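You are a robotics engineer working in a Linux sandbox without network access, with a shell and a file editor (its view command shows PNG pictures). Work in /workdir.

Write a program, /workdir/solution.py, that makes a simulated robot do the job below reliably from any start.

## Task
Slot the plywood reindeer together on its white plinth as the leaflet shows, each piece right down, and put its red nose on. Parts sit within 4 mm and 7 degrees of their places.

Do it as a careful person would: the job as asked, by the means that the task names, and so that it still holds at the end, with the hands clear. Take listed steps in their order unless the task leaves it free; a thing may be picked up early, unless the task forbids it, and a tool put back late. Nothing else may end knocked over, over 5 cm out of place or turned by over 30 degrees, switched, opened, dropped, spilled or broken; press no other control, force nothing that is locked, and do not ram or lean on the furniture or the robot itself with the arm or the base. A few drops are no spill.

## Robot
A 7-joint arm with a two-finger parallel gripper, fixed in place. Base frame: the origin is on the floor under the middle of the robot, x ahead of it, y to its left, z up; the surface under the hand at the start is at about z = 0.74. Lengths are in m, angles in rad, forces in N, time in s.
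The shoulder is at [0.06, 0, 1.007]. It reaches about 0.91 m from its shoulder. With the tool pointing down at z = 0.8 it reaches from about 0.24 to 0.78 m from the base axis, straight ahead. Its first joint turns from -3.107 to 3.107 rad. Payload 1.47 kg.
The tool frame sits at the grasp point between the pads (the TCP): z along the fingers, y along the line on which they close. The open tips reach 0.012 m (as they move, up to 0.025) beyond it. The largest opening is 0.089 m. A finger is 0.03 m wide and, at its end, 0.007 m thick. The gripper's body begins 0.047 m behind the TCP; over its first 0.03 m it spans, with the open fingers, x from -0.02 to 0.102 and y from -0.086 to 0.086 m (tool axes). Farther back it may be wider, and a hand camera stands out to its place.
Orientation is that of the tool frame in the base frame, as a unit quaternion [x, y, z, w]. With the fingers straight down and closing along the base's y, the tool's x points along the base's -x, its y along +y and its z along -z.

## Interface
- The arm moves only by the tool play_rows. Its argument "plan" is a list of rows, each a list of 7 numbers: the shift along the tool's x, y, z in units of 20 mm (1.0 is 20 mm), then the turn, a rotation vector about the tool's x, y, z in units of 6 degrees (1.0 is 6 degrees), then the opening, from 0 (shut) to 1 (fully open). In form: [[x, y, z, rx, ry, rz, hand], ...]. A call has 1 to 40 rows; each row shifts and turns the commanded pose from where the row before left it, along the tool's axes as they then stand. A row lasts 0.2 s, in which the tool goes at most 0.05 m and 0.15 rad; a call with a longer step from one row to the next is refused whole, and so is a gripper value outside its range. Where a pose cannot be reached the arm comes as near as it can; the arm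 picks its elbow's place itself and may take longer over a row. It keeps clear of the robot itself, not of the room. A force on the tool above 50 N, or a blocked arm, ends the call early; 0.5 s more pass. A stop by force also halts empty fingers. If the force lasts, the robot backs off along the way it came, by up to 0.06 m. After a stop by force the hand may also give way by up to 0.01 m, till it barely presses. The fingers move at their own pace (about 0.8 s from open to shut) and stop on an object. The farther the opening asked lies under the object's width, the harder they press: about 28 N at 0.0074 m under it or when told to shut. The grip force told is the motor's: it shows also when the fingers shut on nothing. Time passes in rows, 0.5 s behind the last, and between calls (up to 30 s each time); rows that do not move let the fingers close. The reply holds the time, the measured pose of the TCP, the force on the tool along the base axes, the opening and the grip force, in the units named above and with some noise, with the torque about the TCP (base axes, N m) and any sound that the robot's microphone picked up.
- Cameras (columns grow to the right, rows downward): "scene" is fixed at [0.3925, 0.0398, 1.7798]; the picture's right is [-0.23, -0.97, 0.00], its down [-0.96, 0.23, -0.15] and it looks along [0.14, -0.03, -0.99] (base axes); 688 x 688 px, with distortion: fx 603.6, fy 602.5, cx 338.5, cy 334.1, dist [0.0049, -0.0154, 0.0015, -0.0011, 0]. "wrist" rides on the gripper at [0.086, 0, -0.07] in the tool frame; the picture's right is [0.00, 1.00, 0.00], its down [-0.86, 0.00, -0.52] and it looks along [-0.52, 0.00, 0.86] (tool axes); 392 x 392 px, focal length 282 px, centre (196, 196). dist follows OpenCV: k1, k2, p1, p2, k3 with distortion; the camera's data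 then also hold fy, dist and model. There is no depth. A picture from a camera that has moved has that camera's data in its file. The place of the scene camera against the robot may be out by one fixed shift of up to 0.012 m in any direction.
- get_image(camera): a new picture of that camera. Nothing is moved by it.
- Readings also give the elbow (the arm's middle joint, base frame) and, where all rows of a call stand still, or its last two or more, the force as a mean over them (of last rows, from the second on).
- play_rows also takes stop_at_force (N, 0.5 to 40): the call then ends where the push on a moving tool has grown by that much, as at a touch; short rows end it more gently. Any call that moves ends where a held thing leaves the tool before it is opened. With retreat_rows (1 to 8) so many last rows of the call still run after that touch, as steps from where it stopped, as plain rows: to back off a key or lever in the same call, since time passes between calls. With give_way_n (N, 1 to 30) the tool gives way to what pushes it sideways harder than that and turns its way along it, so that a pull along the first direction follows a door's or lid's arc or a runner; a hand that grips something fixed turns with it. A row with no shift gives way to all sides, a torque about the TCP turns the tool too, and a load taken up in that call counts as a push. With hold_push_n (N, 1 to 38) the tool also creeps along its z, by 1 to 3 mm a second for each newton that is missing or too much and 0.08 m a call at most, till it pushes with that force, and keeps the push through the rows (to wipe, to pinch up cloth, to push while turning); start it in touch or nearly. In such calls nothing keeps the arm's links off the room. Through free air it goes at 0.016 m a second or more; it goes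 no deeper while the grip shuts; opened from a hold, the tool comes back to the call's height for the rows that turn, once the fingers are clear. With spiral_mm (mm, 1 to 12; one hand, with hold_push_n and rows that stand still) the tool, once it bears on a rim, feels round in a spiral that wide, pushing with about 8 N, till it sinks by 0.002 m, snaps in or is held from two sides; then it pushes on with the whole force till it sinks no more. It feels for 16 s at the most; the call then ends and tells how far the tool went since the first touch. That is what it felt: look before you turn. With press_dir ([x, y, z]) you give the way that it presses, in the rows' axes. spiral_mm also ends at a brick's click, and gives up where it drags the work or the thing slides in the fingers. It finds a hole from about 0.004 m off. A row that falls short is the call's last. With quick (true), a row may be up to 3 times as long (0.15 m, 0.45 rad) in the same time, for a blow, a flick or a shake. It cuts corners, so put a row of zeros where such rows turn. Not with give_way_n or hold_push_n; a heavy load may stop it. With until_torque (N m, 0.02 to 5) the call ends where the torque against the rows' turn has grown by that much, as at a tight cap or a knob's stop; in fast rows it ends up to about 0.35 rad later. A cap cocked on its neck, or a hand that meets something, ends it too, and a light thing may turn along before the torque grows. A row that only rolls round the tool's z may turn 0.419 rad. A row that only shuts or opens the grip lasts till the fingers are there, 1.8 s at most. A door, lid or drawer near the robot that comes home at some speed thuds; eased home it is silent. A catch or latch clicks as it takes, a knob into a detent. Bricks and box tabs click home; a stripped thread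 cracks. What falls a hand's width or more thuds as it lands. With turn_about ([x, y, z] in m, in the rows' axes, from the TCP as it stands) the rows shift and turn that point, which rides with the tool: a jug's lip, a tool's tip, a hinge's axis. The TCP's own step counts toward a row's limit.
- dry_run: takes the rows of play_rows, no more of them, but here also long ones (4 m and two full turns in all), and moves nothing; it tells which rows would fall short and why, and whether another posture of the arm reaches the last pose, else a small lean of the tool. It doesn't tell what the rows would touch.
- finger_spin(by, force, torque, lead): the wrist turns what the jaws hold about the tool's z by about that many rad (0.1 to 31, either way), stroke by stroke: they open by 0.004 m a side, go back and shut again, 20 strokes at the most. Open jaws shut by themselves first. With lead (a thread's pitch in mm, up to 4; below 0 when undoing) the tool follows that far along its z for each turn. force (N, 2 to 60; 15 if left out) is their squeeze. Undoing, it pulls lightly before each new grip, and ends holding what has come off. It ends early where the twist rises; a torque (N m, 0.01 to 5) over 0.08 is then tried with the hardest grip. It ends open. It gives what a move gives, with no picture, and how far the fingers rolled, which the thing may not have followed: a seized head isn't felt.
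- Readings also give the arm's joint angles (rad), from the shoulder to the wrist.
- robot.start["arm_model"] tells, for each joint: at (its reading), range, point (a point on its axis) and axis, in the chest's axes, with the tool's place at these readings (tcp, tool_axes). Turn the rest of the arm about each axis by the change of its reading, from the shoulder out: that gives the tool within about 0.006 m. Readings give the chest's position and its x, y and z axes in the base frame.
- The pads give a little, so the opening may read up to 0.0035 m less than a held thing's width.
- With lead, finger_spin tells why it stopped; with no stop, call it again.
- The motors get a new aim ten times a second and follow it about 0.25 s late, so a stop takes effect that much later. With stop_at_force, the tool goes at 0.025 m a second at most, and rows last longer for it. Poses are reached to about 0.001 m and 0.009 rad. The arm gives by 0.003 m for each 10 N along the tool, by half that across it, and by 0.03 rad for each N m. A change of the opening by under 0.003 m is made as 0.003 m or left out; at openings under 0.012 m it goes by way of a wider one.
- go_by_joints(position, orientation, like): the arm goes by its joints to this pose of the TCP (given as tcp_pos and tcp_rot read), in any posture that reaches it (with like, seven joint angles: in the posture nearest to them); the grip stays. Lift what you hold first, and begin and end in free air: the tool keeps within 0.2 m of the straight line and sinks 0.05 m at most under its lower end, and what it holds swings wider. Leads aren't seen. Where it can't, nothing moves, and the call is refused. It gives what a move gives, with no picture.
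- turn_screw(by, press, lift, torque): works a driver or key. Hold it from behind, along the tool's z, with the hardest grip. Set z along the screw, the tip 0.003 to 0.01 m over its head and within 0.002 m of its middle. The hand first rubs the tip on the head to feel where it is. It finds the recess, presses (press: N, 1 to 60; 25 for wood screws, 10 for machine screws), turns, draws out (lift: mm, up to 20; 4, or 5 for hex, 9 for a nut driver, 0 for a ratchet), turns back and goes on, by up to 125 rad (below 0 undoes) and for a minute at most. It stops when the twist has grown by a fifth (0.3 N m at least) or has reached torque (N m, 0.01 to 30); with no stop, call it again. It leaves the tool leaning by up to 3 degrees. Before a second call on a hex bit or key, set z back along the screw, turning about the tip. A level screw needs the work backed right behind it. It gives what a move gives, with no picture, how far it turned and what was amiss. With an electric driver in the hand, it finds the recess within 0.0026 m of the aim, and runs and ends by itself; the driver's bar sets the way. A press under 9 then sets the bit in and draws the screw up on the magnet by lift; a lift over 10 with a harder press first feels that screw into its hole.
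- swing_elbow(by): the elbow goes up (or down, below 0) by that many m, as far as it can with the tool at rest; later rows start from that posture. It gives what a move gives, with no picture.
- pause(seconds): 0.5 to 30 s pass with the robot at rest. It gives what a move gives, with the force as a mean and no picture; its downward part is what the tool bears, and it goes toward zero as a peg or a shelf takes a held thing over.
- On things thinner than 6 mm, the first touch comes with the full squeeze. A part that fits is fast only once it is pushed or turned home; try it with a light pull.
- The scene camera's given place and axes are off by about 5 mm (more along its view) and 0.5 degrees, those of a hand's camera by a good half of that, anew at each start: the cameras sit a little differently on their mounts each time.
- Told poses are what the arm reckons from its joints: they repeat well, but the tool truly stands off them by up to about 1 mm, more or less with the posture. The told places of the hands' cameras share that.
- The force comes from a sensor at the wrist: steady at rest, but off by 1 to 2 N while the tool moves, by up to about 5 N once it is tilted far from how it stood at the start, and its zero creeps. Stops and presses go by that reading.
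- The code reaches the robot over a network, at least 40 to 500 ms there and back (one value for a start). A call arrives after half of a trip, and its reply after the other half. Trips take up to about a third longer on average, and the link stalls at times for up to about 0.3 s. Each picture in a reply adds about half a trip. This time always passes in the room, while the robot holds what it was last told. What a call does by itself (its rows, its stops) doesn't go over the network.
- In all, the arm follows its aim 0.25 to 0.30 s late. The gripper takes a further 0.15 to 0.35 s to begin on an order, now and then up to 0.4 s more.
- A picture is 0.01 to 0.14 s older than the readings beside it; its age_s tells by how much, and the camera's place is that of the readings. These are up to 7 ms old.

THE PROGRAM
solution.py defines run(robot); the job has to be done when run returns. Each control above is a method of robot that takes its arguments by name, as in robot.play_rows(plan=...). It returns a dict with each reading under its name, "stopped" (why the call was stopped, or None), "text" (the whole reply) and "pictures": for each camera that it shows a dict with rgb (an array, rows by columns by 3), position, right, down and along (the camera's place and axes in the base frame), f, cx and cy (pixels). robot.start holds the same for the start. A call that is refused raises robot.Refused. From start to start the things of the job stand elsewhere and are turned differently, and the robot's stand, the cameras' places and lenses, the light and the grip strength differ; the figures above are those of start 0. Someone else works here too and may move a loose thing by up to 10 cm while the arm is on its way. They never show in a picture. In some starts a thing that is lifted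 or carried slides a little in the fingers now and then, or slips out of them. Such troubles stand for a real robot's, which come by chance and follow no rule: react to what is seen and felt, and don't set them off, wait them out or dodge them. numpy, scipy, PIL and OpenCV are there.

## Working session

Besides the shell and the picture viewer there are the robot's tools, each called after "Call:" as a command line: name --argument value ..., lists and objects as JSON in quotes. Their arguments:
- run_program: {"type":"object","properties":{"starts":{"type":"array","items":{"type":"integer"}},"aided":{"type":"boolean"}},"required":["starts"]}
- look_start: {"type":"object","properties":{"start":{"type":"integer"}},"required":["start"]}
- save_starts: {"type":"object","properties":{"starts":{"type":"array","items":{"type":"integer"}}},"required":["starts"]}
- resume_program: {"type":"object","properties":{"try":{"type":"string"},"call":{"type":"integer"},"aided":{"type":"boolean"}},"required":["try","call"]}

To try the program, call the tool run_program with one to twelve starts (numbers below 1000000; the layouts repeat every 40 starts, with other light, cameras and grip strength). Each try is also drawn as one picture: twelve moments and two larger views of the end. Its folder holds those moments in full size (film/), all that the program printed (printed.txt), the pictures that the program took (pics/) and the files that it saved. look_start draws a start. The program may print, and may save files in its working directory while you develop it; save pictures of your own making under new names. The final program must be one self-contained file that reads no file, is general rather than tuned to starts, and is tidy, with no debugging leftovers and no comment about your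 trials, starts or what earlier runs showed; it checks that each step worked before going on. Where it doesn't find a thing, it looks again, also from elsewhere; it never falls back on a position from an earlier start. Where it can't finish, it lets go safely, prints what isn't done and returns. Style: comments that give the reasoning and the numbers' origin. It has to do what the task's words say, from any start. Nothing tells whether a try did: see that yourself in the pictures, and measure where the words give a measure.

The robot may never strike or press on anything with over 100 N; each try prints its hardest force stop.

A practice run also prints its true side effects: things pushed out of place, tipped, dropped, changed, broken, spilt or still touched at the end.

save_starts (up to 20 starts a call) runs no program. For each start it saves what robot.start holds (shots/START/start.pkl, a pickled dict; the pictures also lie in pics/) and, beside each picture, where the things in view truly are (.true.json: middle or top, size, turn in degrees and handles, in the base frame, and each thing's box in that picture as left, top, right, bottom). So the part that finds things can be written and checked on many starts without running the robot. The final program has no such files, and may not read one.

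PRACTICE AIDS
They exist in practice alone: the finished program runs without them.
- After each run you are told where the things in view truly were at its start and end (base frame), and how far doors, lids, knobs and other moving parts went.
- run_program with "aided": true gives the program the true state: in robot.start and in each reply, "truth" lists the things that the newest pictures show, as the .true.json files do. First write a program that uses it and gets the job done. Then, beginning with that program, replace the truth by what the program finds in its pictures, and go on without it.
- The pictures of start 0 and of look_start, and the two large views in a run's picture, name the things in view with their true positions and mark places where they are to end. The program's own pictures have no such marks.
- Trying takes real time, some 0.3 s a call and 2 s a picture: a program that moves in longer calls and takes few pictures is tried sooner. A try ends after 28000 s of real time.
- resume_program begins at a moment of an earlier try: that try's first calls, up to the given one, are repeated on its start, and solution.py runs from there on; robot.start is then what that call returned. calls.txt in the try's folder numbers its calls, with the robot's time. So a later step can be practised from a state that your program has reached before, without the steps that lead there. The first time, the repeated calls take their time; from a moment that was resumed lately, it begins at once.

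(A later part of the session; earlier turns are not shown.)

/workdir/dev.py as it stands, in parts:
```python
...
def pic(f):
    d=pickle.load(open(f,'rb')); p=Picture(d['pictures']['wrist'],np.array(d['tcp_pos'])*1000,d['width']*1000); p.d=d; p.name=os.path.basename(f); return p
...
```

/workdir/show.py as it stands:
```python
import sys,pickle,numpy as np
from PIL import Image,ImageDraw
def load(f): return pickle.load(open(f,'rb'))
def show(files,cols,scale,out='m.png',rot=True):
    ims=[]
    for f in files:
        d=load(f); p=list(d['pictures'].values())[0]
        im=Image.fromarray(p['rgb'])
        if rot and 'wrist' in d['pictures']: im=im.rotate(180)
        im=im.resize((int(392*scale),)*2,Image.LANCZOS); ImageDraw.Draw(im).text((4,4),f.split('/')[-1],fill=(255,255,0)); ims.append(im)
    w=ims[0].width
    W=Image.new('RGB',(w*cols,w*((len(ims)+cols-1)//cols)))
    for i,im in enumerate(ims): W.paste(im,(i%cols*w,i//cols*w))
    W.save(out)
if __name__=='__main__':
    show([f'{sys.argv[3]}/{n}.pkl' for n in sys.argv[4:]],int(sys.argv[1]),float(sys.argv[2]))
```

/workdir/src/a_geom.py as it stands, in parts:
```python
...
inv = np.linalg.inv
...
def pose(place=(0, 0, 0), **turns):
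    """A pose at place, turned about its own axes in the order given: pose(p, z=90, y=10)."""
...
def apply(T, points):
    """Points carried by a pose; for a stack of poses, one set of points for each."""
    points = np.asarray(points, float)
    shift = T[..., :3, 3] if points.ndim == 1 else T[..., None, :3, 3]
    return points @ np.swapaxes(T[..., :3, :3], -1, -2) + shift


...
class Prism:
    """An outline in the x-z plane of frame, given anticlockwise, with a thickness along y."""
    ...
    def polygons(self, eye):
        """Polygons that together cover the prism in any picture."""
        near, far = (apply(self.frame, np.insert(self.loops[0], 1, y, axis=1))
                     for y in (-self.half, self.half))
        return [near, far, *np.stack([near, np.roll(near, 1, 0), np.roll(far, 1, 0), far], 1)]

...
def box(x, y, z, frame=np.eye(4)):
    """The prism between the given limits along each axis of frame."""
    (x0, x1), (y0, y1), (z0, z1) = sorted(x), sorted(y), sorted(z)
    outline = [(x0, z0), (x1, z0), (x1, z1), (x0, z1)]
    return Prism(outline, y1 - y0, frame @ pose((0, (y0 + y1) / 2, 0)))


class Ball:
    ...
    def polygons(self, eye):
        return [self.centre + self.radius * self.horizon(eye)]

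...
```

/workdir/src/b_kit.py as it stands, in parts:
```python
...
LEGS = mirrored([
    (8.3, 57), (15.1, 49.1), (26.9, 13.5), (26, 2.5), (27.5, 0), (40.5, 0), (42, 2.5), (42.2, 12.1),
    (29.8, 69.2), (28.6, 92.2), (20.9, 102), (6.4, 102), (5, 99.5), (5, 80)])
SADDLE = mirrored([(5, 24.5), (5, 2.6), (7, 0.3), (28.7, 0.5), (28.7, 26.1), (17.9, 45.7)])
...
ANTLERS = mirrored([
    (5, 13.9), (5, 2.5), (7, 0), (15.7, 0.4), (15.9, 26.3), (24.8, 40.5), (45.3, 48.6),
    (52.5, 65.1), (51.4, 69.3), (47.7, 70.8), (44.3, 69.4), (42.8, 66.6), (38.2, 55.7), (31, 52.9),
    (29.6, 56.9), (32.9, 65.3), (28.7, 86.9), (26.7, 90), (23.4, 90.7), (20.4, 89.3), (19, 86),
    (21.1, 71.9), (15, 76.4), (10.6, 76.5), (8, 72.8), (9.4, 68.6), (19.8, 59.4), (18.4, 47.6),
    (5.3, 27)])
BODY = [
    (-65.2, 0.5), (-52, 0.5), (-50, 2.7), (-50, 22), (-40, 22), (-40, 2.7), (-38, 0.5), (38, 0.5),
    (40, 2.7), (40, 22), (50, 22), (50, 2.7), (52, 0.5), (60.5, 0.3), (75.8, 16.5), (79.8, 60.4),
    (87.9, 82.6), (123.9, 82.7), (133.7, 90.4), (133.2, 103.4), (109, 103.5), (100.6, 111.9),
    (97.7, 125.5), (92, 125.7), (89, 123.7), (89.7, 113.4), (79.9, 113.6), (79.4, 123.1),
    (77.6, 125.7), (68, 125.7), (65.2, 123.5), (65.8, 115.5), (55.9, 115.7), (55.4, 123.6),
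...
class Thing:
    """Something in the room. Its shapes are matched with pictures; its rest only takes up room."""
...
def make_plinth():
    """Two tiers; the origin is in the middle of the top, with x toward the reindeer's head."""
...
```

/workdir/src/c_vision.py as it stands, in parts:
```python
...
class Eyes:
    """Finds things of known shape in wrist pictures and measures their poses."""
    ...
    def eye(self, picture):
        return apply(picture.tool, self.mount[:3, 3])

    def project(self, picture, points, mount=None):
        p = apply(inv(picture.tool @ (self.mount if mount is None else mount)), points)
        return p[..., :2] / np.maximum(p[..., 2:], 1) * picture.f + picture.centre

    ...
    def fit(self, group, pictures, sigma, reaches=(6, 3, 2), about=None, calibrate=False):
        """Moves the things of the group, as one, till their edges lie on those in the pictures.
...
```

Call:
run_program --starts '[0,1,3,6,9,13,14,17]' --aided true

```text
start 0: the program crashed; ended at 15 s after 12 calls; force stops 0; side effects: none; picture: runs/019_start0/film.png
truly, at the start (base frame, m): pair of reindeer legs middle [0.567, 0.335, 0.8], turned -90.0 degrees; pair of reindeer legs middle [0.567, 0.275, 0.8], turned -90.0 degrees; reindeer body middle [0.697, 0.262, 0.812], turned -90.0 degrees; reindeer saddle middle [0.567, -0.245, 0.772], turned -90.0 degrees; reindeer ears middle [0.567, -0.31, 0.764], turned -90.0 degrees; reindeer antlers middle [0.567, -0.18, 0.794], turned -90.0 degrees; reindeer nose middle [0.687, -0.215, 0.766], turned -90.0 degrees; reindeer plinth middle [0.582, 0.01, 0.762], turned -90.0 degrees; reindeer work board middle [0.637, 0.01, 0.752], turned -90.0 degrees
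truly, at the end (base frame, m): pair of reindeer legs middle [0.567, 0.335, 0.8], turned -90.0 degrees; pair of reindeer legs middle [0.567, 0.275, 0.8], turned -90.0 degrees; reindeer body middle [0.697, 0.262, 0.812], turned -90.0 degrees; reindeer saddle middle [0.567, -0.245, 0.772], turned -90.0 degrees; reindeer ears middle [0.567, -0.31, 0.764], turned -90.0 degrees; reindeer antlers middle [0.567, -0.18, 0.794], turned -90.0 degrees; reindeer nose middle [0.687, -0.215, 0.766], turned -90.0 degrees
Traceback (most recent call last):
  File "solution.py", line 641, in run
    c=np.array([x for x in t if 'plinth' in x['name']][0]['centre'])*1000; c[2]=775
               ~~~~~~~~~~~~~~~~~~~~~~~~~~~~~~~~~~~~~~~^^^
IndexError: list index out of range

start 1: the program crashed; ended at 18 s after 12 calls; force stops 0; side effects: none; picture: runs/019_start1/film.png
truly, at the start (base frame, m): pair of reindeer legs middle [0.567, 0.285, 0.8], turned -90.0 degrees; pair of reindeer legs middle [0.567, 0.225, 0.8], turned -90.0 degrees; reindeer body middle [0.697, 0.212, 0.812], turned -90.0 degrees; reindeer saddle middle [0.567, -0.295, 0.772], turned -90.0 degrees; reindeer ears middle [0.567, -0.36, 0.764], turned -90.0 degrees; reindeer antlers middle [0.567, -0.23, 0.794], turned -90.0 degrees; reindeer nose middle [0.687, -0.265, 0.766], turned -90.0 degrees; reindeer plinth middle [0.582, -0.04, 0.762], turned -90.0 degrees
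truly, at the end (base frame, m): pair of reindeer legs middle [0.567, 0.285, 0.8], turned -90.0 degrees; pair of reindeer legs middle [0.567, 0.225, 0.8], turned -90.0 degrees; reindeer body middle [0.697, 0.212, 0.812], turned -90.0 degrees; reindeer saddle middle [0.567, -0.295, 0.772], turned -90.0 degrees; reindeer ears middle [0.567, -0.36, 0.764], turned -90.0 degrees; reindeer antlers middle [0.567, -0.23, 0.794], turned -90.0 degrees; reindeer nose middle [0.687, -0.265, 0.766], turned -90.0 degrees
Traceback (most recent call last):
  File "solution.py", line 641, in run
    c=np.array([x for x in t if 'plinth' in x['name']][0]['centre'])*1000; c[2]=775
               ~~~~~~~~~~~~~~~~~~~~~~~~~~~~~~~~~~~~~~~^^^
IndexError: list index out of range

start 3: the program crashed; ended at 15 s after 12 calls; force stops 0; side effects: none; picture: runs/019_start3/film.png
truly, at the start (base frame, m): pair of reindeer legs middle [0.617, 0.385, 0.8], turned -90.0 degrees; pair of reindeer legs middle [0.617, 0.325, 0.8], turned -90.0 degrees; reindeer body middle [0.747, 0.312, 0.812], turned -90.0 degrees; reindeer saddle middle [0.617, -0.195, 0.772], turned -90.0 degrees; reindeer ears middle [0.617, -0.26, 0.764], turned -90.0 degrees; reindeer antlers middle [0.617, -0.13, 0.794], turned -90.0 degrees; reindeer nose middle [0.737, -0.165, 0.766], turned -90.0 degrees; reindeer plinth middle [0.632, 0.06, 0.762], turned -90.0 degrees
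truly, at the end (base frame, m): pair of reindeer legs middle [0.617, 0.385, 0.8], turned -90.0 degrees; pair of reindeer legs middle [0.617, 0.325, 0.8], turned -90.0 degrees; reindeer body middle [0.747, 0.312, 0.812], turned -90.0 degrees; reindeer saddle middle [0.617, -0.195, 0.772], turned -90.0 degrees; reindeer ears middle [0.617, -0.26, 0.764], turned -90.0 degrees; reindeer antlers middle [0.617, -0.13, 0.794], turned -90.0 degrees; reindeer nose middle [0.737, -0.165, 0.766], turned -90.0 degrees
Traceback (most recent call last):
  File "solution.py", line 641, in run
    c=np.array([x for x in t if 'plinth' in x['name']][0]['centre'])*1000; c[2]=775
               ~~~~~~~~~~~~~~~~~~~~~~~~~~~~~~~~~~~~~~~^^^
IndexError: list index out of range

start 6: the program crashed; ended at 16 s after 12 calls; force stops 0; side effects: none; picture: runs/019_start6/film.png
truly, at the start (base frame, m): pair of reindeer legs middle [0.617, 0.385, 0.8], turned -90.0 degrees; pair of reindeer legs middle [0.617, 0.325, 0.8], turned -90.0 degrees; reindeer body middle [0.747, 0.312, 0.812], turned -90.0 degrees; reindeer saddle middle [0.617, -0.195, 0.772], turned -90.0 degrees; reindeer ears middle [0.617, -0.26, 0.764], turned -90.0 degrees; reindeer antlers middle [0.617, -0.13, 0.794], turned -90.0 degrees; reindeer nose middle [0.737, -0.165, 0.766], turned -90.0 degrees; reindeer plinth middle [0.632, 0.06, 0.762], turned -90.0 degrees; reindeer work board middle [0.687, 0.06, 0.752], turned -90.0 degrees
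truly, at the end (base frame, m): pair of reindeer legs middle [0.617, 0.385, 0.8], turned -90.0 degrees; pair of reindeer legs middle [0.617, 0.325, 0.8], turned -90.0 degrees; reindeer body middle [0.747, 0.312, 0.812], turned -90.0 degrees; reindeer saddle middle [0.617, -0.195, 0.772], turned -90.0 degrees; reindeer ears middle [0.617, -0.26, 0.764], turned -90.0 degrees; reindeer antlers middle [0.617, -0.13, 0.794], turned -90.0 degrees; reindeer nose middle [0.737, -0.165, 0.766], turned -90.0 degrees
Traceback (most recent call last):
  File "solution.py", line 641, in run
    c=np.array([x for x in t if 'plinth' in x['name']][0]['centre'])*1000; c[2]=775
               ~~~~~~~~~~~~~~~~~~~~~~~~~~~~~~~~~~~~~~~^^^
IndexError: list index out of range

start 9: the program crashed; ended at 19 s after 12 calls; force stops 0; side effects: none; picture: runs/019_start9/film.png
truly, at the start (base frame, m): pair of reindeer legs middle [0.567, 0.285, 0.8], turned -90.0 degrees; pair of reindeer legs middle [0.567, 0.225, 0.8], turned -90.0 degrees; reindeer body middle [0.697, 0.212, 0.812], turned -90.0 degrees; reindeer saddle middle [0.567, -0.295, 0.772], turned -90.0 degrees; reindeer ears middle [0.567, -0.36, 0.764], turned -90.0 degrees; reindeer antlers middle [0.567, -0.23, 0.794], turned -90.0 degrees; reindeer nose middle [0.687, -0.265, 0.766], turned -90.0 degrees; reindeer plinth middle [0.582, -0.04, 0.762], turned -90.0 degrees; reindeer work board middle [0.637, -0.04, 0.752], turned -90.0 degrees
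truly, at the end (base frame, m): pair of reindeer legs middle [0.567, 0.285, 0.8], turned -90.0 degrees; pair of reindeer legs middle [0.567, 0.225, 0.8], turned -90.0 degrees; reindeer body middle [0.697, 0.212, 0.812], turned -90.0 degrees; reindeer saddle middle [0.567, -0.295, 0.772], turned -90.0 degrees; reindeer ears middle [0.567, -0.36, 0.764], turned -90.0 degrees; reindeer antlers middle [0.567, -0.23, 0.794], turned -90.0 degrees; reindeer nose middle [0.687, -0.265, 0.766], turned -90.0 degrees
Traceback (most recent call last):
  File "solution.py", line 641, in run
    c=np.array([x for x in t if 'plinth' in x['name']][0]['centre'])*1000; c[2]=775
               ~~~~~~~~~~~~~~~~~~~~~~~~~~~~~~~~~~~~~~~^^^
IndexError: list index out of range

start 13: the program crashed; ended at 17 s after 12 calls; force stops 0; side effects: none; picture: runs/019_start13/film.png
truly, at the start (base frame, m): pair of reindeer legs middle [0.567, 0.335, 0.8], turned -90.0 degrees; pair of reindeer legs middle [0.567, 0.275, 0.8], turned -90.0 degrees; reindeer body middle [0.697, 0.262, 0.812], turned -90.0 degrees; reindeer saddle middle [0.567, -0.245, 0.772], turned -90.0 degrees; reindeer ears middle [0.567, -0.31, 0.764], turned -90.0 degrees; reindeer antlers middle [0.567, -0.18, 0.794], turned -90.0 degrees; reindeer nose middle [0.687, -0.215, 0.766], turned -90.0 degrees; reindeer plinth middle [0.582, 0.01, 0.762], turned -90.0 degrees; reindeer work board middle [0.637, 0.01, 0.752], turned -90.0 degrees; reindeer leaflet middle [0.899, 0.03, 0.873], turned -90.0 degrees
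truly, at the end (base frame, m): pair of reindeer legs middle [0.567, 0.335, 0.8], turned -90.0 degrees; pair of reindeer legs middle [0.567, 0.275, 0.8], turned -90.0 degrees; reindeer body middle [0.697, 0.262, 0.812], turned -90.0 degrees; reindeer saddle middle [0.567, -0.245, 0.772], turned -90.0 degrees; reindeer ears middle [0.567, -0.31, 0.764], turned -90.0 degrees; reindeer antlers middle [0.567, -0.18, 0.794], turned -90.0 degrees; reindeer nose middle [0.687, -0.215, 0.766], turned -90.0 degrees
Traceback (most recent call last):
  File "solution.py", line 641, in run
    c=np.array([x for x in t if 'plinth' in x['name']][0]['centre'])*1000; c[2]=775
               ~~~~~~~~~~~~~~~~~~~~~~~~~~~~~~~~~~~~~~~^^^
IndexError: list index out of range

start 14: the program ran to its end; ended at 36 s after 24 calls; force stops 0; side effects: none; picture: runs/019_start14/film.png
truly, at the start (base frame, m): pair of reindeer legs middle [0.567, 0.235, 0.8], turned -90.0 degrees; pair of reindeer legs middle [0.567, 0.175, 0.8], turned -90.0 degrees; reindeer body middle [0.697, 0.162, 0.812], turned -90.0 degrees; reindeer saddle middle [0.567, -0.345, 0.772], turned -90.0 degrees; reindeer ears middle [0.567, -0.41, 0.764], turned -90.0 degrees; reindeer antlers middle [0.567, -0.28, 0.794], turned -90.0 degrees; reindeer nose middle [0.687, -0.315, 0.766], turned -90.0 degrees; reindeer plinth middle [0.582, -0.09, 0.762], turned -90.0 degrees
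truly, at the end (base frame, m): pair of reindeer legs middle [0.567, 0.235, 0.8], turned -90.0 degrees; pair of reindeer legs middle [0.567, 0.175, 0.8], turned -90.0 degrees; reindeer body middle [0.697, 0.162, 0.812], turned -90.0 degrees; reindeer saddle middle [0.567, -0.345, 0.772], turned -90.0 degrees; reindeer ears middle [0.567, -0.41, 0.764], turned -90.0 degrees; reindeer antlers middle [0.567, -0.28, 0.794], turned -90.0 degrees; reindeer nose middle [0.687, -0.315, 0.766], turned -90.0 degrees; reindeer plinth middle [0.582, -0.09, 0.762], turned -90.0 degrees; reindeer work board middle [0.637, -0.09, 0.752], turned -90.0 degrees; reindeer leaflet middle [0.901, -0.062, 0.873], turned -90.0 degrees

start 17: the program crashed; ended at 19 s after 12 calls; force stops 0; side effects: none; picture: runs/019_start17/film.png
truly, at the start (base frame, m): pair of reindeer legs middle [0.567, 0.335, 0.8], turned -90.0 degrees; pair of reindeer legs middle [0.567, 0.275, 0.8], turned -90.0 degrees; reindeer body middle [0.697, 0.262, 0.812], turned -90.0 degrees; reindeer saddle middle [0.567, -0.245, 0.772], turned -90.0 degrees; reindeer ears middle [0.567, -0.31, 0.764], turned -90.0 degrees; reindeer antlers middle [0.567, -0.18, 0.794], turned -90.0 degrees; reindeer nose middle [0.687, -0.215, 0.766], turned -90.0 degrees
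truly, at the end (base frame, m): pair of reindeer legs middle [0.567, 0.335, 0.8], turned -90.0 degrees; pair of reindeer legs middle [0.567, 0.275, 0.8], turned -90.0 degrees; reindeer body middle [0.697, 0.262, 0.812], turned -90.0 degrees; reindeer saddle middle [0.567, -0.245, 0.772], turned -90.0 degrees; reindeer ears middle [0.567, -0.31, 0.764], turned -90.0 degrees; reindeer antlers middle [0.567, -0.18, 0.794], turned -90.0 degrees; reindeer nose middle [0.687, -0.215, 0.766], turned -90.0 degrees
Traceback (most recent call last):
  File "solution.py", line 641, in run
    c=np.array([x for x in t if 'plinth' in x['name']][0]['centre'])*1000; c[2]=775
               ~~~~~~~~~~~~~~~~~~~~~~~~~~~~~~~~~~~~~~~^^^
IndexError: list index out of range
```

```bash
cd /workdir && cat runs/019_start14/log.txt && python3 - <<'E'
from show import show
show([f'runs/019_start{s}/sv{i}.pkl' for s in (0,3,14,17) for i in range(5)],5,0.9)
E
```

```text
[-1.17  0.6   1.32 -0.41 -0.25 -0.23] [0.202, 0.019, 0.557, 1.82, -0.466, 0.951, 0.962] 6.3
[-0.6   0.5   0.38  0.11  0.    0.03] [0.12, -0.333, 0.267, 2.197, -0.162, 0.768, 0.485] 8.7
[-0.57  0.3   1.1   0.11 -0.14  0.03] [0.115, -0.452, -0.099, 2.32, -0.072, 0.731, 0.052] 11.0
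[-0.07 -0.7  -0.11  0.11 -0.14  0.03] [0.098, -0.361, -0.457, 2.197, 0.051, 0.764, -0.403] 13.4
[ 0.43  0.   -0.75 -0.11  0.37 -0.03] [0.084, 0.014, -0.843, 1.827, 0.473, 0.941, -0.967] 15.8
[-0.35  0.5   1.14 -0.34  0.14 -0.14] [0.351, 0.457, -0.764, 1.805, 0.508, 1.115, 0.944] 21.2
[ 0.03 -0.28 -0.64  0.25  0.11  0.3 ] [0.787, 0.175, -0.89, 2.299, -0.229, 0.456, 0.906] 24.8
[-0.37 -0.3  -0.23 -0.    0.12 -0.11] [0.276, 0.468, -0.51, 1.744, 0.241, 1.065, -0.323] 28.1
[-0.19  0.71 -0.08 -0.15  0.05 -0.02] [0.016, 0.194, -0.326, 2.15, 0.606, 0.721, -1.527] 31.5
[ 0.55  0.6   0.4   0.39  0.06 -0.19] [0.298, 0.281, -0.353, 1.95, -0.072, 0.929, -1.573] 35.1
{'stopped': None, 'text': 'would fall short: row 2, 3 (row 2: the arm is stretched; short by 0.16 m and 0.0 rad; another posture of the arm reaches the last pose)', 'would fall short': 'row 2, 3 (row 2: the arm is stretched; short by 0.16 m and 0.0 rad; another posture of the arm reaches the last pose)', 'truth': [{'name': 'pair of reindeer legs', 'centre': [0.567, 0.235, 0.8], 'size': [0.009, 0.084, 0.102], 'yaw': -90.0, 'tilt': 0, 'foot_top_z': [0.749, 0.851]}, {'name': 'pair of reindeer legs', 'centre': [0.567, 0.175, 0.8], 'size': [0.009, 0.084, 0.102], 'yaw': -90.0, 'tilt': 0, 'foot_top_z': [0.749, 0.851]}, {'name': 'reindeer body', 'centre': [0.697, 0.162, 0.812], 'size': [0.222, 0.009, 0.126], 'yaw': -90.0, 'tilt': 0, 'foot_top_z': [0.749, 0.875]}, {'name': 'reindeer saddle', 'centre': [0.567, -0.345, 0.772], 'size': [0.009, 0.058, 0.046], 'yaw': -90.0, 'tilt': 0, 'foot_top_z': [0.749, 0.795]}, {'name': 'reindeer ears', 'centre': [0.567, -0.41, 0.764], 'size': [0.009, 0.089, 0.031], 'yaw': -90.0, 'tilt': 0, 'foot_top_z': [0.749, 0.78]}, {'name': 'reindeer antlers', 'centre': [0.567, -0.28, 0.794], 'size': [0.009, 0.105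, 0.091], 'yaw': -90.0, 'tilt': 0, 'foot_top_z': [0.749, 0.84]}, {'name': 'reindeer nose', 'centre': [0.687, -0.315, 0.766], 'size': [0.021, 0.021, 0.019], 'yaw': -90.0, 'tilt': 0, 'foot_top_z': [0.757, 0.776]}, {'name': 'reindeer plinth', 'centre': [0.582, -0.09, 0.762], 'size': [0.21, 0.12, 0.026], 'yaw': -90.0, 'tilt': 0, 'foot_top_z': [0.749, 0.775]}, {'name': 'reindeer work board', 'centre': [0.637, -0.09, 0.752], 'size': [0.76, 0.3, 0.025], 'yaw': -90.0, 'tilt': 0, 'foot_top_z': [0.74, 0.765]}, {'name': 'reindeer leaflet', 'centre': [0.901, -0.062, 0.873], 'size': [0.42, 0.193, 0.265], 'yaw': -90.0, 'tilt': 0, 'foot_top_z': [0.74, 1.005]}], 'pictures': {}}
{'stopped': None, 'text': 'every row is in reach', 'every row is in reach': '', 'truth': [{'name': 'pair of reindeer legs', 'centre': [0.567, 0.235, 0.8], 'size': [0.009, 0.084, 0.102], 'yaw': -90.0, 'tilt': 0, 'foot_top_z': [0.749, 0.851]}, {'name': 'pair of reindeer legs', 'centre': [0.567, 0.175, 0.8], 'size': [0.009, 0.084, 0.102], 'yaw': -90.0, 'tilt': 0, 'foot_top_z': [0.749, 0.851]}, {'name': 'reindeer body', 'centre': [0.697, 0.162, 0.812], 'size': [0.222, 0.009, 0.126], 'yaw': -90.0, 'tilt': 0, 'foot_top_z': [0.749, 0.875]}, {'name': 'reindeer saddle', 'centre': [0.567, -0.345, 0.772], 'size': [0.009, 0.058, 0.046], 'yaw': -90.0, 'tilt': 0, 'foot_top_z': [0.749, 0.795]}, {'name': 'reindeer ears', 'centre': [0.567, -0.41, 0.764], 'size': [0.009, 0.089, 0.031], 'yaw': -90.0, 'tilt': 0, 'foot_top_z': [0.749, 0.78]}, {'name': 'reindeer antlers', 'centre': [0.567, -0.28, 0.794], 'size': [0.009, 0.105, 0.091], 'yaw': -90.0, 'tilt': 0, 'foot_top_z': [0.749, 0.84]}, {'name': 'reindeer nose', 'centre': [0.687, -0.315, 0.766], 'size': [0.021, 0.021, 0.019], 'yaw': -90.0, 'tilt': 0, 'foot_top_z': [0.757, 0.776]}, {'name':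 'reindeer plinth', 'centre': [0.582, -0.09, 0.762], 'size': [0.21, 0.12, 0.026], 'yaw': -90.0, 'tilt': 0, 'foot_top_z': [0.749, 0.775]}, {'name': 'reindeer work board', 'centre': [0.637, -0.09, 0.752], 'size': [0.76, 0.3, 0.025], 'yaw': -90.0, 'tilt': 0, 'foot_top_z': [0.74, 0.765]}, {'name': 'reindeer leaflet', 'centre': [0.901, -0.062, 0.873], 'size': [0.42, 0.193, 0.265], 'yaw': -90.0, 'tilt': 0, 'foot_top_z': [0.74, 1.005]}], 'pictures': {}}
```

View /workdir/m.png

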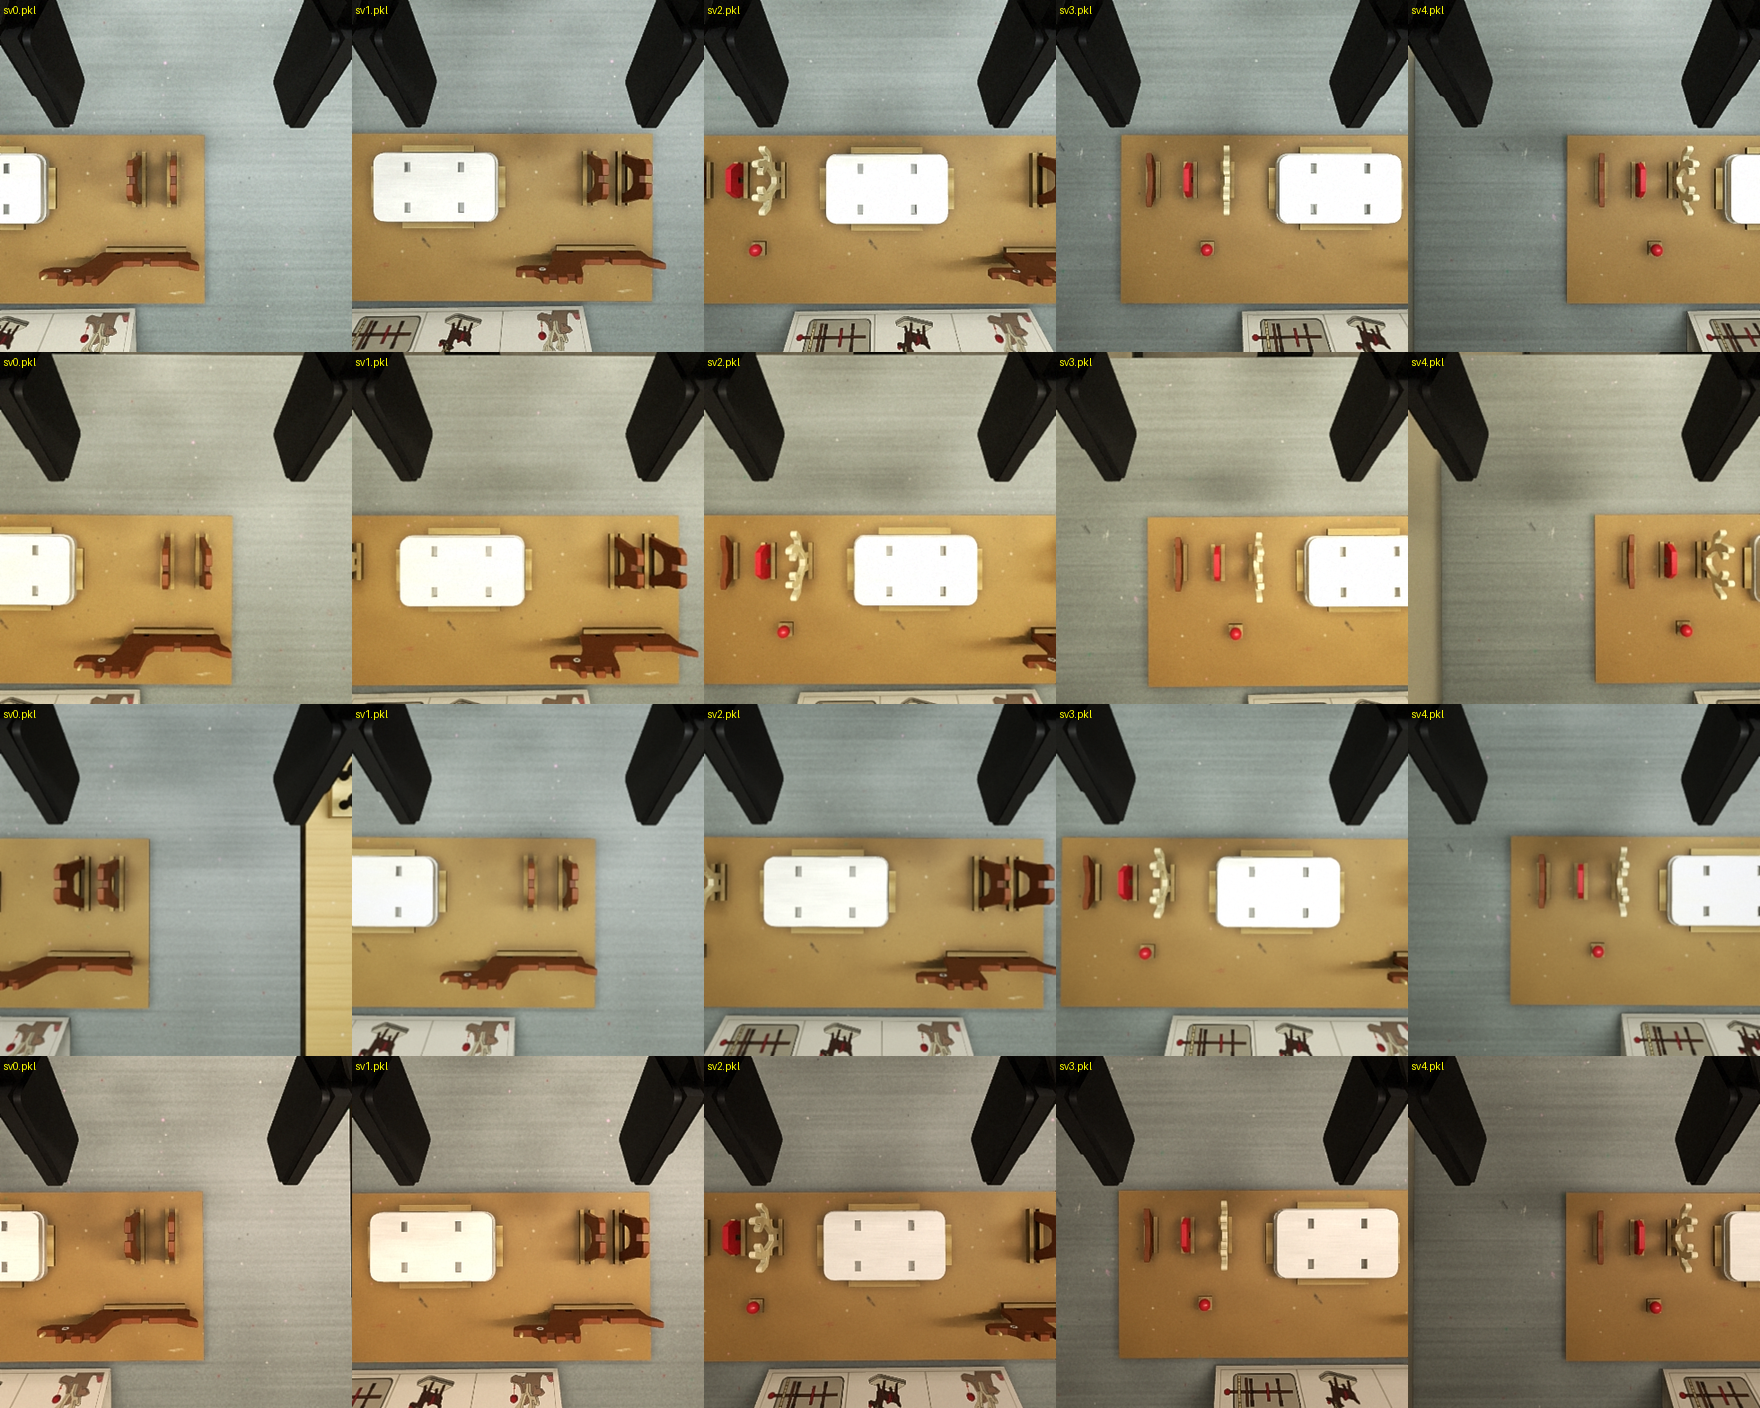

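```bash
cd /workdir && cat > t11.py <<'E'
from dev import *
PL={0:(582,10),1:(582,-40),3:(632,60),6:(632,60),9:(582,-40),13:(582,10),14:(582,-90),17:(582,10)}
def mk(n,c,o): return Thing(n,c,[Prism(o,9)])
def cover(E,p,t):
    m=np.zeros((392,392),np.uint8); T=t.pose
    for s in t.shapes:
        for poly in s.polygons(apply(inv(T),E.eye(p))): cv2.fillPoly(m,[np.round(E.project(p,apply(T,poly))).astype(np.int32)],1)
    return m
for s,(px,py) in PL.items():
    ps=[pic(f'runs/019_start{s}/sv{i}.pkl') for i in range(5)]
    X=lambda x,y,z=0,h=749:pose((px+x,py+y,h),z=z)
    th=[]
    for n,c,o,T in (('leg','brown',LEGS,X(-15,265)),('body','brown',BODY,X(115,274.5,-90)),('sad','red',SADDLE,X(-15,-255)),('ant','cream',ANTLERS,X(-15,-190))):
        t=mk(n,c,o); t.pose=T; th.append(t)
    pl=make_plinth(); pl.pose=X(0,0,-90,775); th.append(pl)
    bd=Thing('board','tan',[box((-130,130),(80,190),(-1,0))]); bd.pose=X(0,0,-90); th.append(bd)
    tb=Thing('table','tan',[box((-230,230),(-250,-130),(-1,0))]); tb.pose=X(0,0,-90,740); th.append(tb)
    E=Eyes(th); out=[]
    for t in th[:5]: E.fit([t],ps,[4,4,4,1,1,2],(4,2))
    for t in th:
        v=np.vstack([cv2.GaussianBlur(p.rgb,(0,0),0.6)[cv2.erode(cover(E,p,t),np.ones((3,3)))>0] for p in ps]); l=np.log(v+6)
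        a,b=l[:,0]-l[:,1],l[:,1]-l[:,2]
        out.append((t.name,np.percentile(a,[10,50,90]),np.percentile(b,[10,50,90]),np.percentile(v.max(1),[10,50,90])))
    a0,b0=out[5][1][1],out[5][2][1]
    print(s,'board',round(a0,2),round(b0,2))
    for n,a,b,l in out: print('   ',n.ljust(6),a-a0+.22,b-b0+.55,l.round())
E
python3 t11.py
```

```text
0 board 0.22 0.52
    leg    [0.37 0.52 0.66] [0.35 0.68 0.84] [ 70.  85. 161.]
    body   [0.44 0.56 0.61] [0.47 0.69 0.78] [ 81.  89. 149.]
    sad    [0.82 1.36 1.72] [-0.14  0.03  0.45] [ 99. 144. 225.]
    ant    [0.04 0.08 0.18] [0.22 0.33 0.51] [128. 188. 245.]
    plinth [-0.  0.  0.] [0.03 0.03 0.07] [240. 254. 255.]
    board  [0.2  0.22 0.24] [0.51 0.55 0.59] [162. 171. 179.]
    table  [-0.07 -0.06  0.01] [0.06 0.07 0.16] [ 22. 163. 179.]
1 board 0.25 0.6
    leg    [0.39 0.6  0.68] [0.34 0.7  0.87] [ 71.  82. 164.]
    body   [0.49 0.57 0.64] [0.48 0.7  0.84] [ 81.  95. 160.]
    sad    [0.81 1.41 1.85] [-0.13  0.01  0.45] [113. 146. 227.]
    ant    [0.02 0.07 0.16] [0.19 0.31 0.47] [141. 204. 250.]
    plinth [-0.04 -0.03 -0.  ] [-0.05 -0.04  0.03] [245. 254. 255.]
    board  [0.2  0.22 0.24] [0.51 0.55 0.59] [173. 189. 198.]
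    table  [-0.06 -0.05  0.03] [0.04 0.06 0.16] [ 24. 161. 182.]
3 board 0.26 0.64
    leg    [0.41 0.59 0.65] [0.34 0.69 0.84] [ 81.  97. 179.]
    body   [0.46 0.64 0.68] [0.49 0.72 0.85] [ 83.  89. 160.]
    sad    [0.82 1.35 1.69] [-0.17  0.02  0.43] [105. 175. 241.]
    ant    [-0.01  0.08  0.21] [0.14 0.28 0.5 ] [138. 210. 253.]
    plinth [-0.04 -0.04 -0.03] [-0.09 -0.08 -0.04] [252. 255. 255.]
    board  [0.2  0.22 0.24] [0.52 0.55 0.58] [180. 187. 198.]
    table  [-0.04 -0.03  0.03] [0.02 0.05 0.12] [ 30. 165. 189.]
6 board 0.27 0.55
    leg    [0.4  0.57 0.62] [0.34 0.7  0.86] [ 62.  78. 147.]
    body   [0.47 0.6  0.65] [0.49 0.74 0.84] [ 68.  74. 131.]
    sad    [0.75 1.36 1.69] [-0.18  0.02  0.45] [ 90. 143. 206.]
    ant    [0.02 0.06 0.17] [0.19 0.31 0.51] [116. 179. 227.]
    plinth [-0.03 -0.02 -0.02] [0.04 0.04 0.05] [226. 239. 251.]
    board  [0.2  0.22 0.23] [0.52 0.55 0.58] [147. 156. 163.]
    table  [-0.08 -0.07 -0.01] [0.04 0.05 0.11] [ 24. 132. 152.]
9 board 0.22 0.56
    leg    [0.4  0.61 0.71] [0.35 0.72 0.91] [ 58.  78. 155.]
    body   [0.5  0.58 0.65] [0.48 0.71 0.86] [ 73.  87. 149.]
    sad    [0.73 1.39 1.84] [-0.13  0.04  0.48] [ 97. 126. 200.]
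    ant    [0.05 0.08 0.16] [0.2  0.32 0.47] [125. 179. 224.]
    plinth [-0.    0.01  0.02] [0.01 0.04 0.05] [227. 241. 255.]
    board  [0.2  0.22 0.24] [0.51 0.55 0.59] [150. 160. 182.]
    table  [-0.06 -0.04  0.04] [0.05 0.06 0.17] [ 19. 140. 171.]
13 board 0.25 0.59
    leg    [0.36 0.52 0.67] [0.35 0.67 0.85] [ 64.  85. 153.]
    body   [0.44 0.56 0.61] [0.48 0.69 0.8 ] [ 79.  87. 142.]
    sad    [0.74 1.36 1.77] [-0.16  0.01  0.43] [ 84. 135. 200.]
    ant    [0.02 0.06 0.17] [0.19 0.31 0.49] [115. 179. 220.]
    plinth [-0.03 -0.03 -0.02] [0.01 0.02 0.03] [233. 243. 254.]
    board  [0.2  0.22 0.24] [0.51 0.55 0.59] [147. 156. 167.]
    table  [-0.07 -0.06  0.01] [0.04 0.06 0.15] [ 19. 155. 176.]
14 board 0.2 0.54
    leg    [0.39 0.62 0.67] [0.37 0.73 0.82] [ 57.  71. 159.]
    body   [0.47 0.59 0.64] [0.49 0.7  0.79] [ 76.  85. 147.]
    sad    [0.92 1.38 1.7 ] [-0.14  0.01  0.44] [109. 154. 217.]
    ant    [0.06 0.09 0.16] [0.2  0.31 0.44] [143. 189. 237.]
    plinth [0.01 0.02 0.02] [0.01 0.02 0.05] [243. 251. 255.]
    board  [0.2  0.22 0.24] [0.51 0.55 0.58] [162. 171. 181.]
    table  [-0.04 -0.03  0.03] [0.05 0.06 0.13] [ 22. 156. 173.]
17 board 0.33 0.62
    leg    [0.38 0.53 0.69] [0.34 0.69 0.87] [ 62.  82. 156.]
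    body   [0.47 0.56 0.63] [0.47 0.7  0.82] [ 75.  88. 155.]
    sad    [0.8  1.43 1.81] [-0.16 -0.01  0.46] [ 84. 133. 203.]
    ant    [0.01 0.05 0.17] [0.19 0.32 0.51] [110. 177. 225.]
    plinth [-0.11 -0.04 -0.03] [0.02 0.03 0.04] [236. 249. 255.]
    board  [0.2  0.22 0.24] [0.51 0.55 0.59] [151. 161. 181.]
    table  [-0.08 -0.07  0.02] [0.05 0.06 0.15] [ 19. 140. 168.]
```

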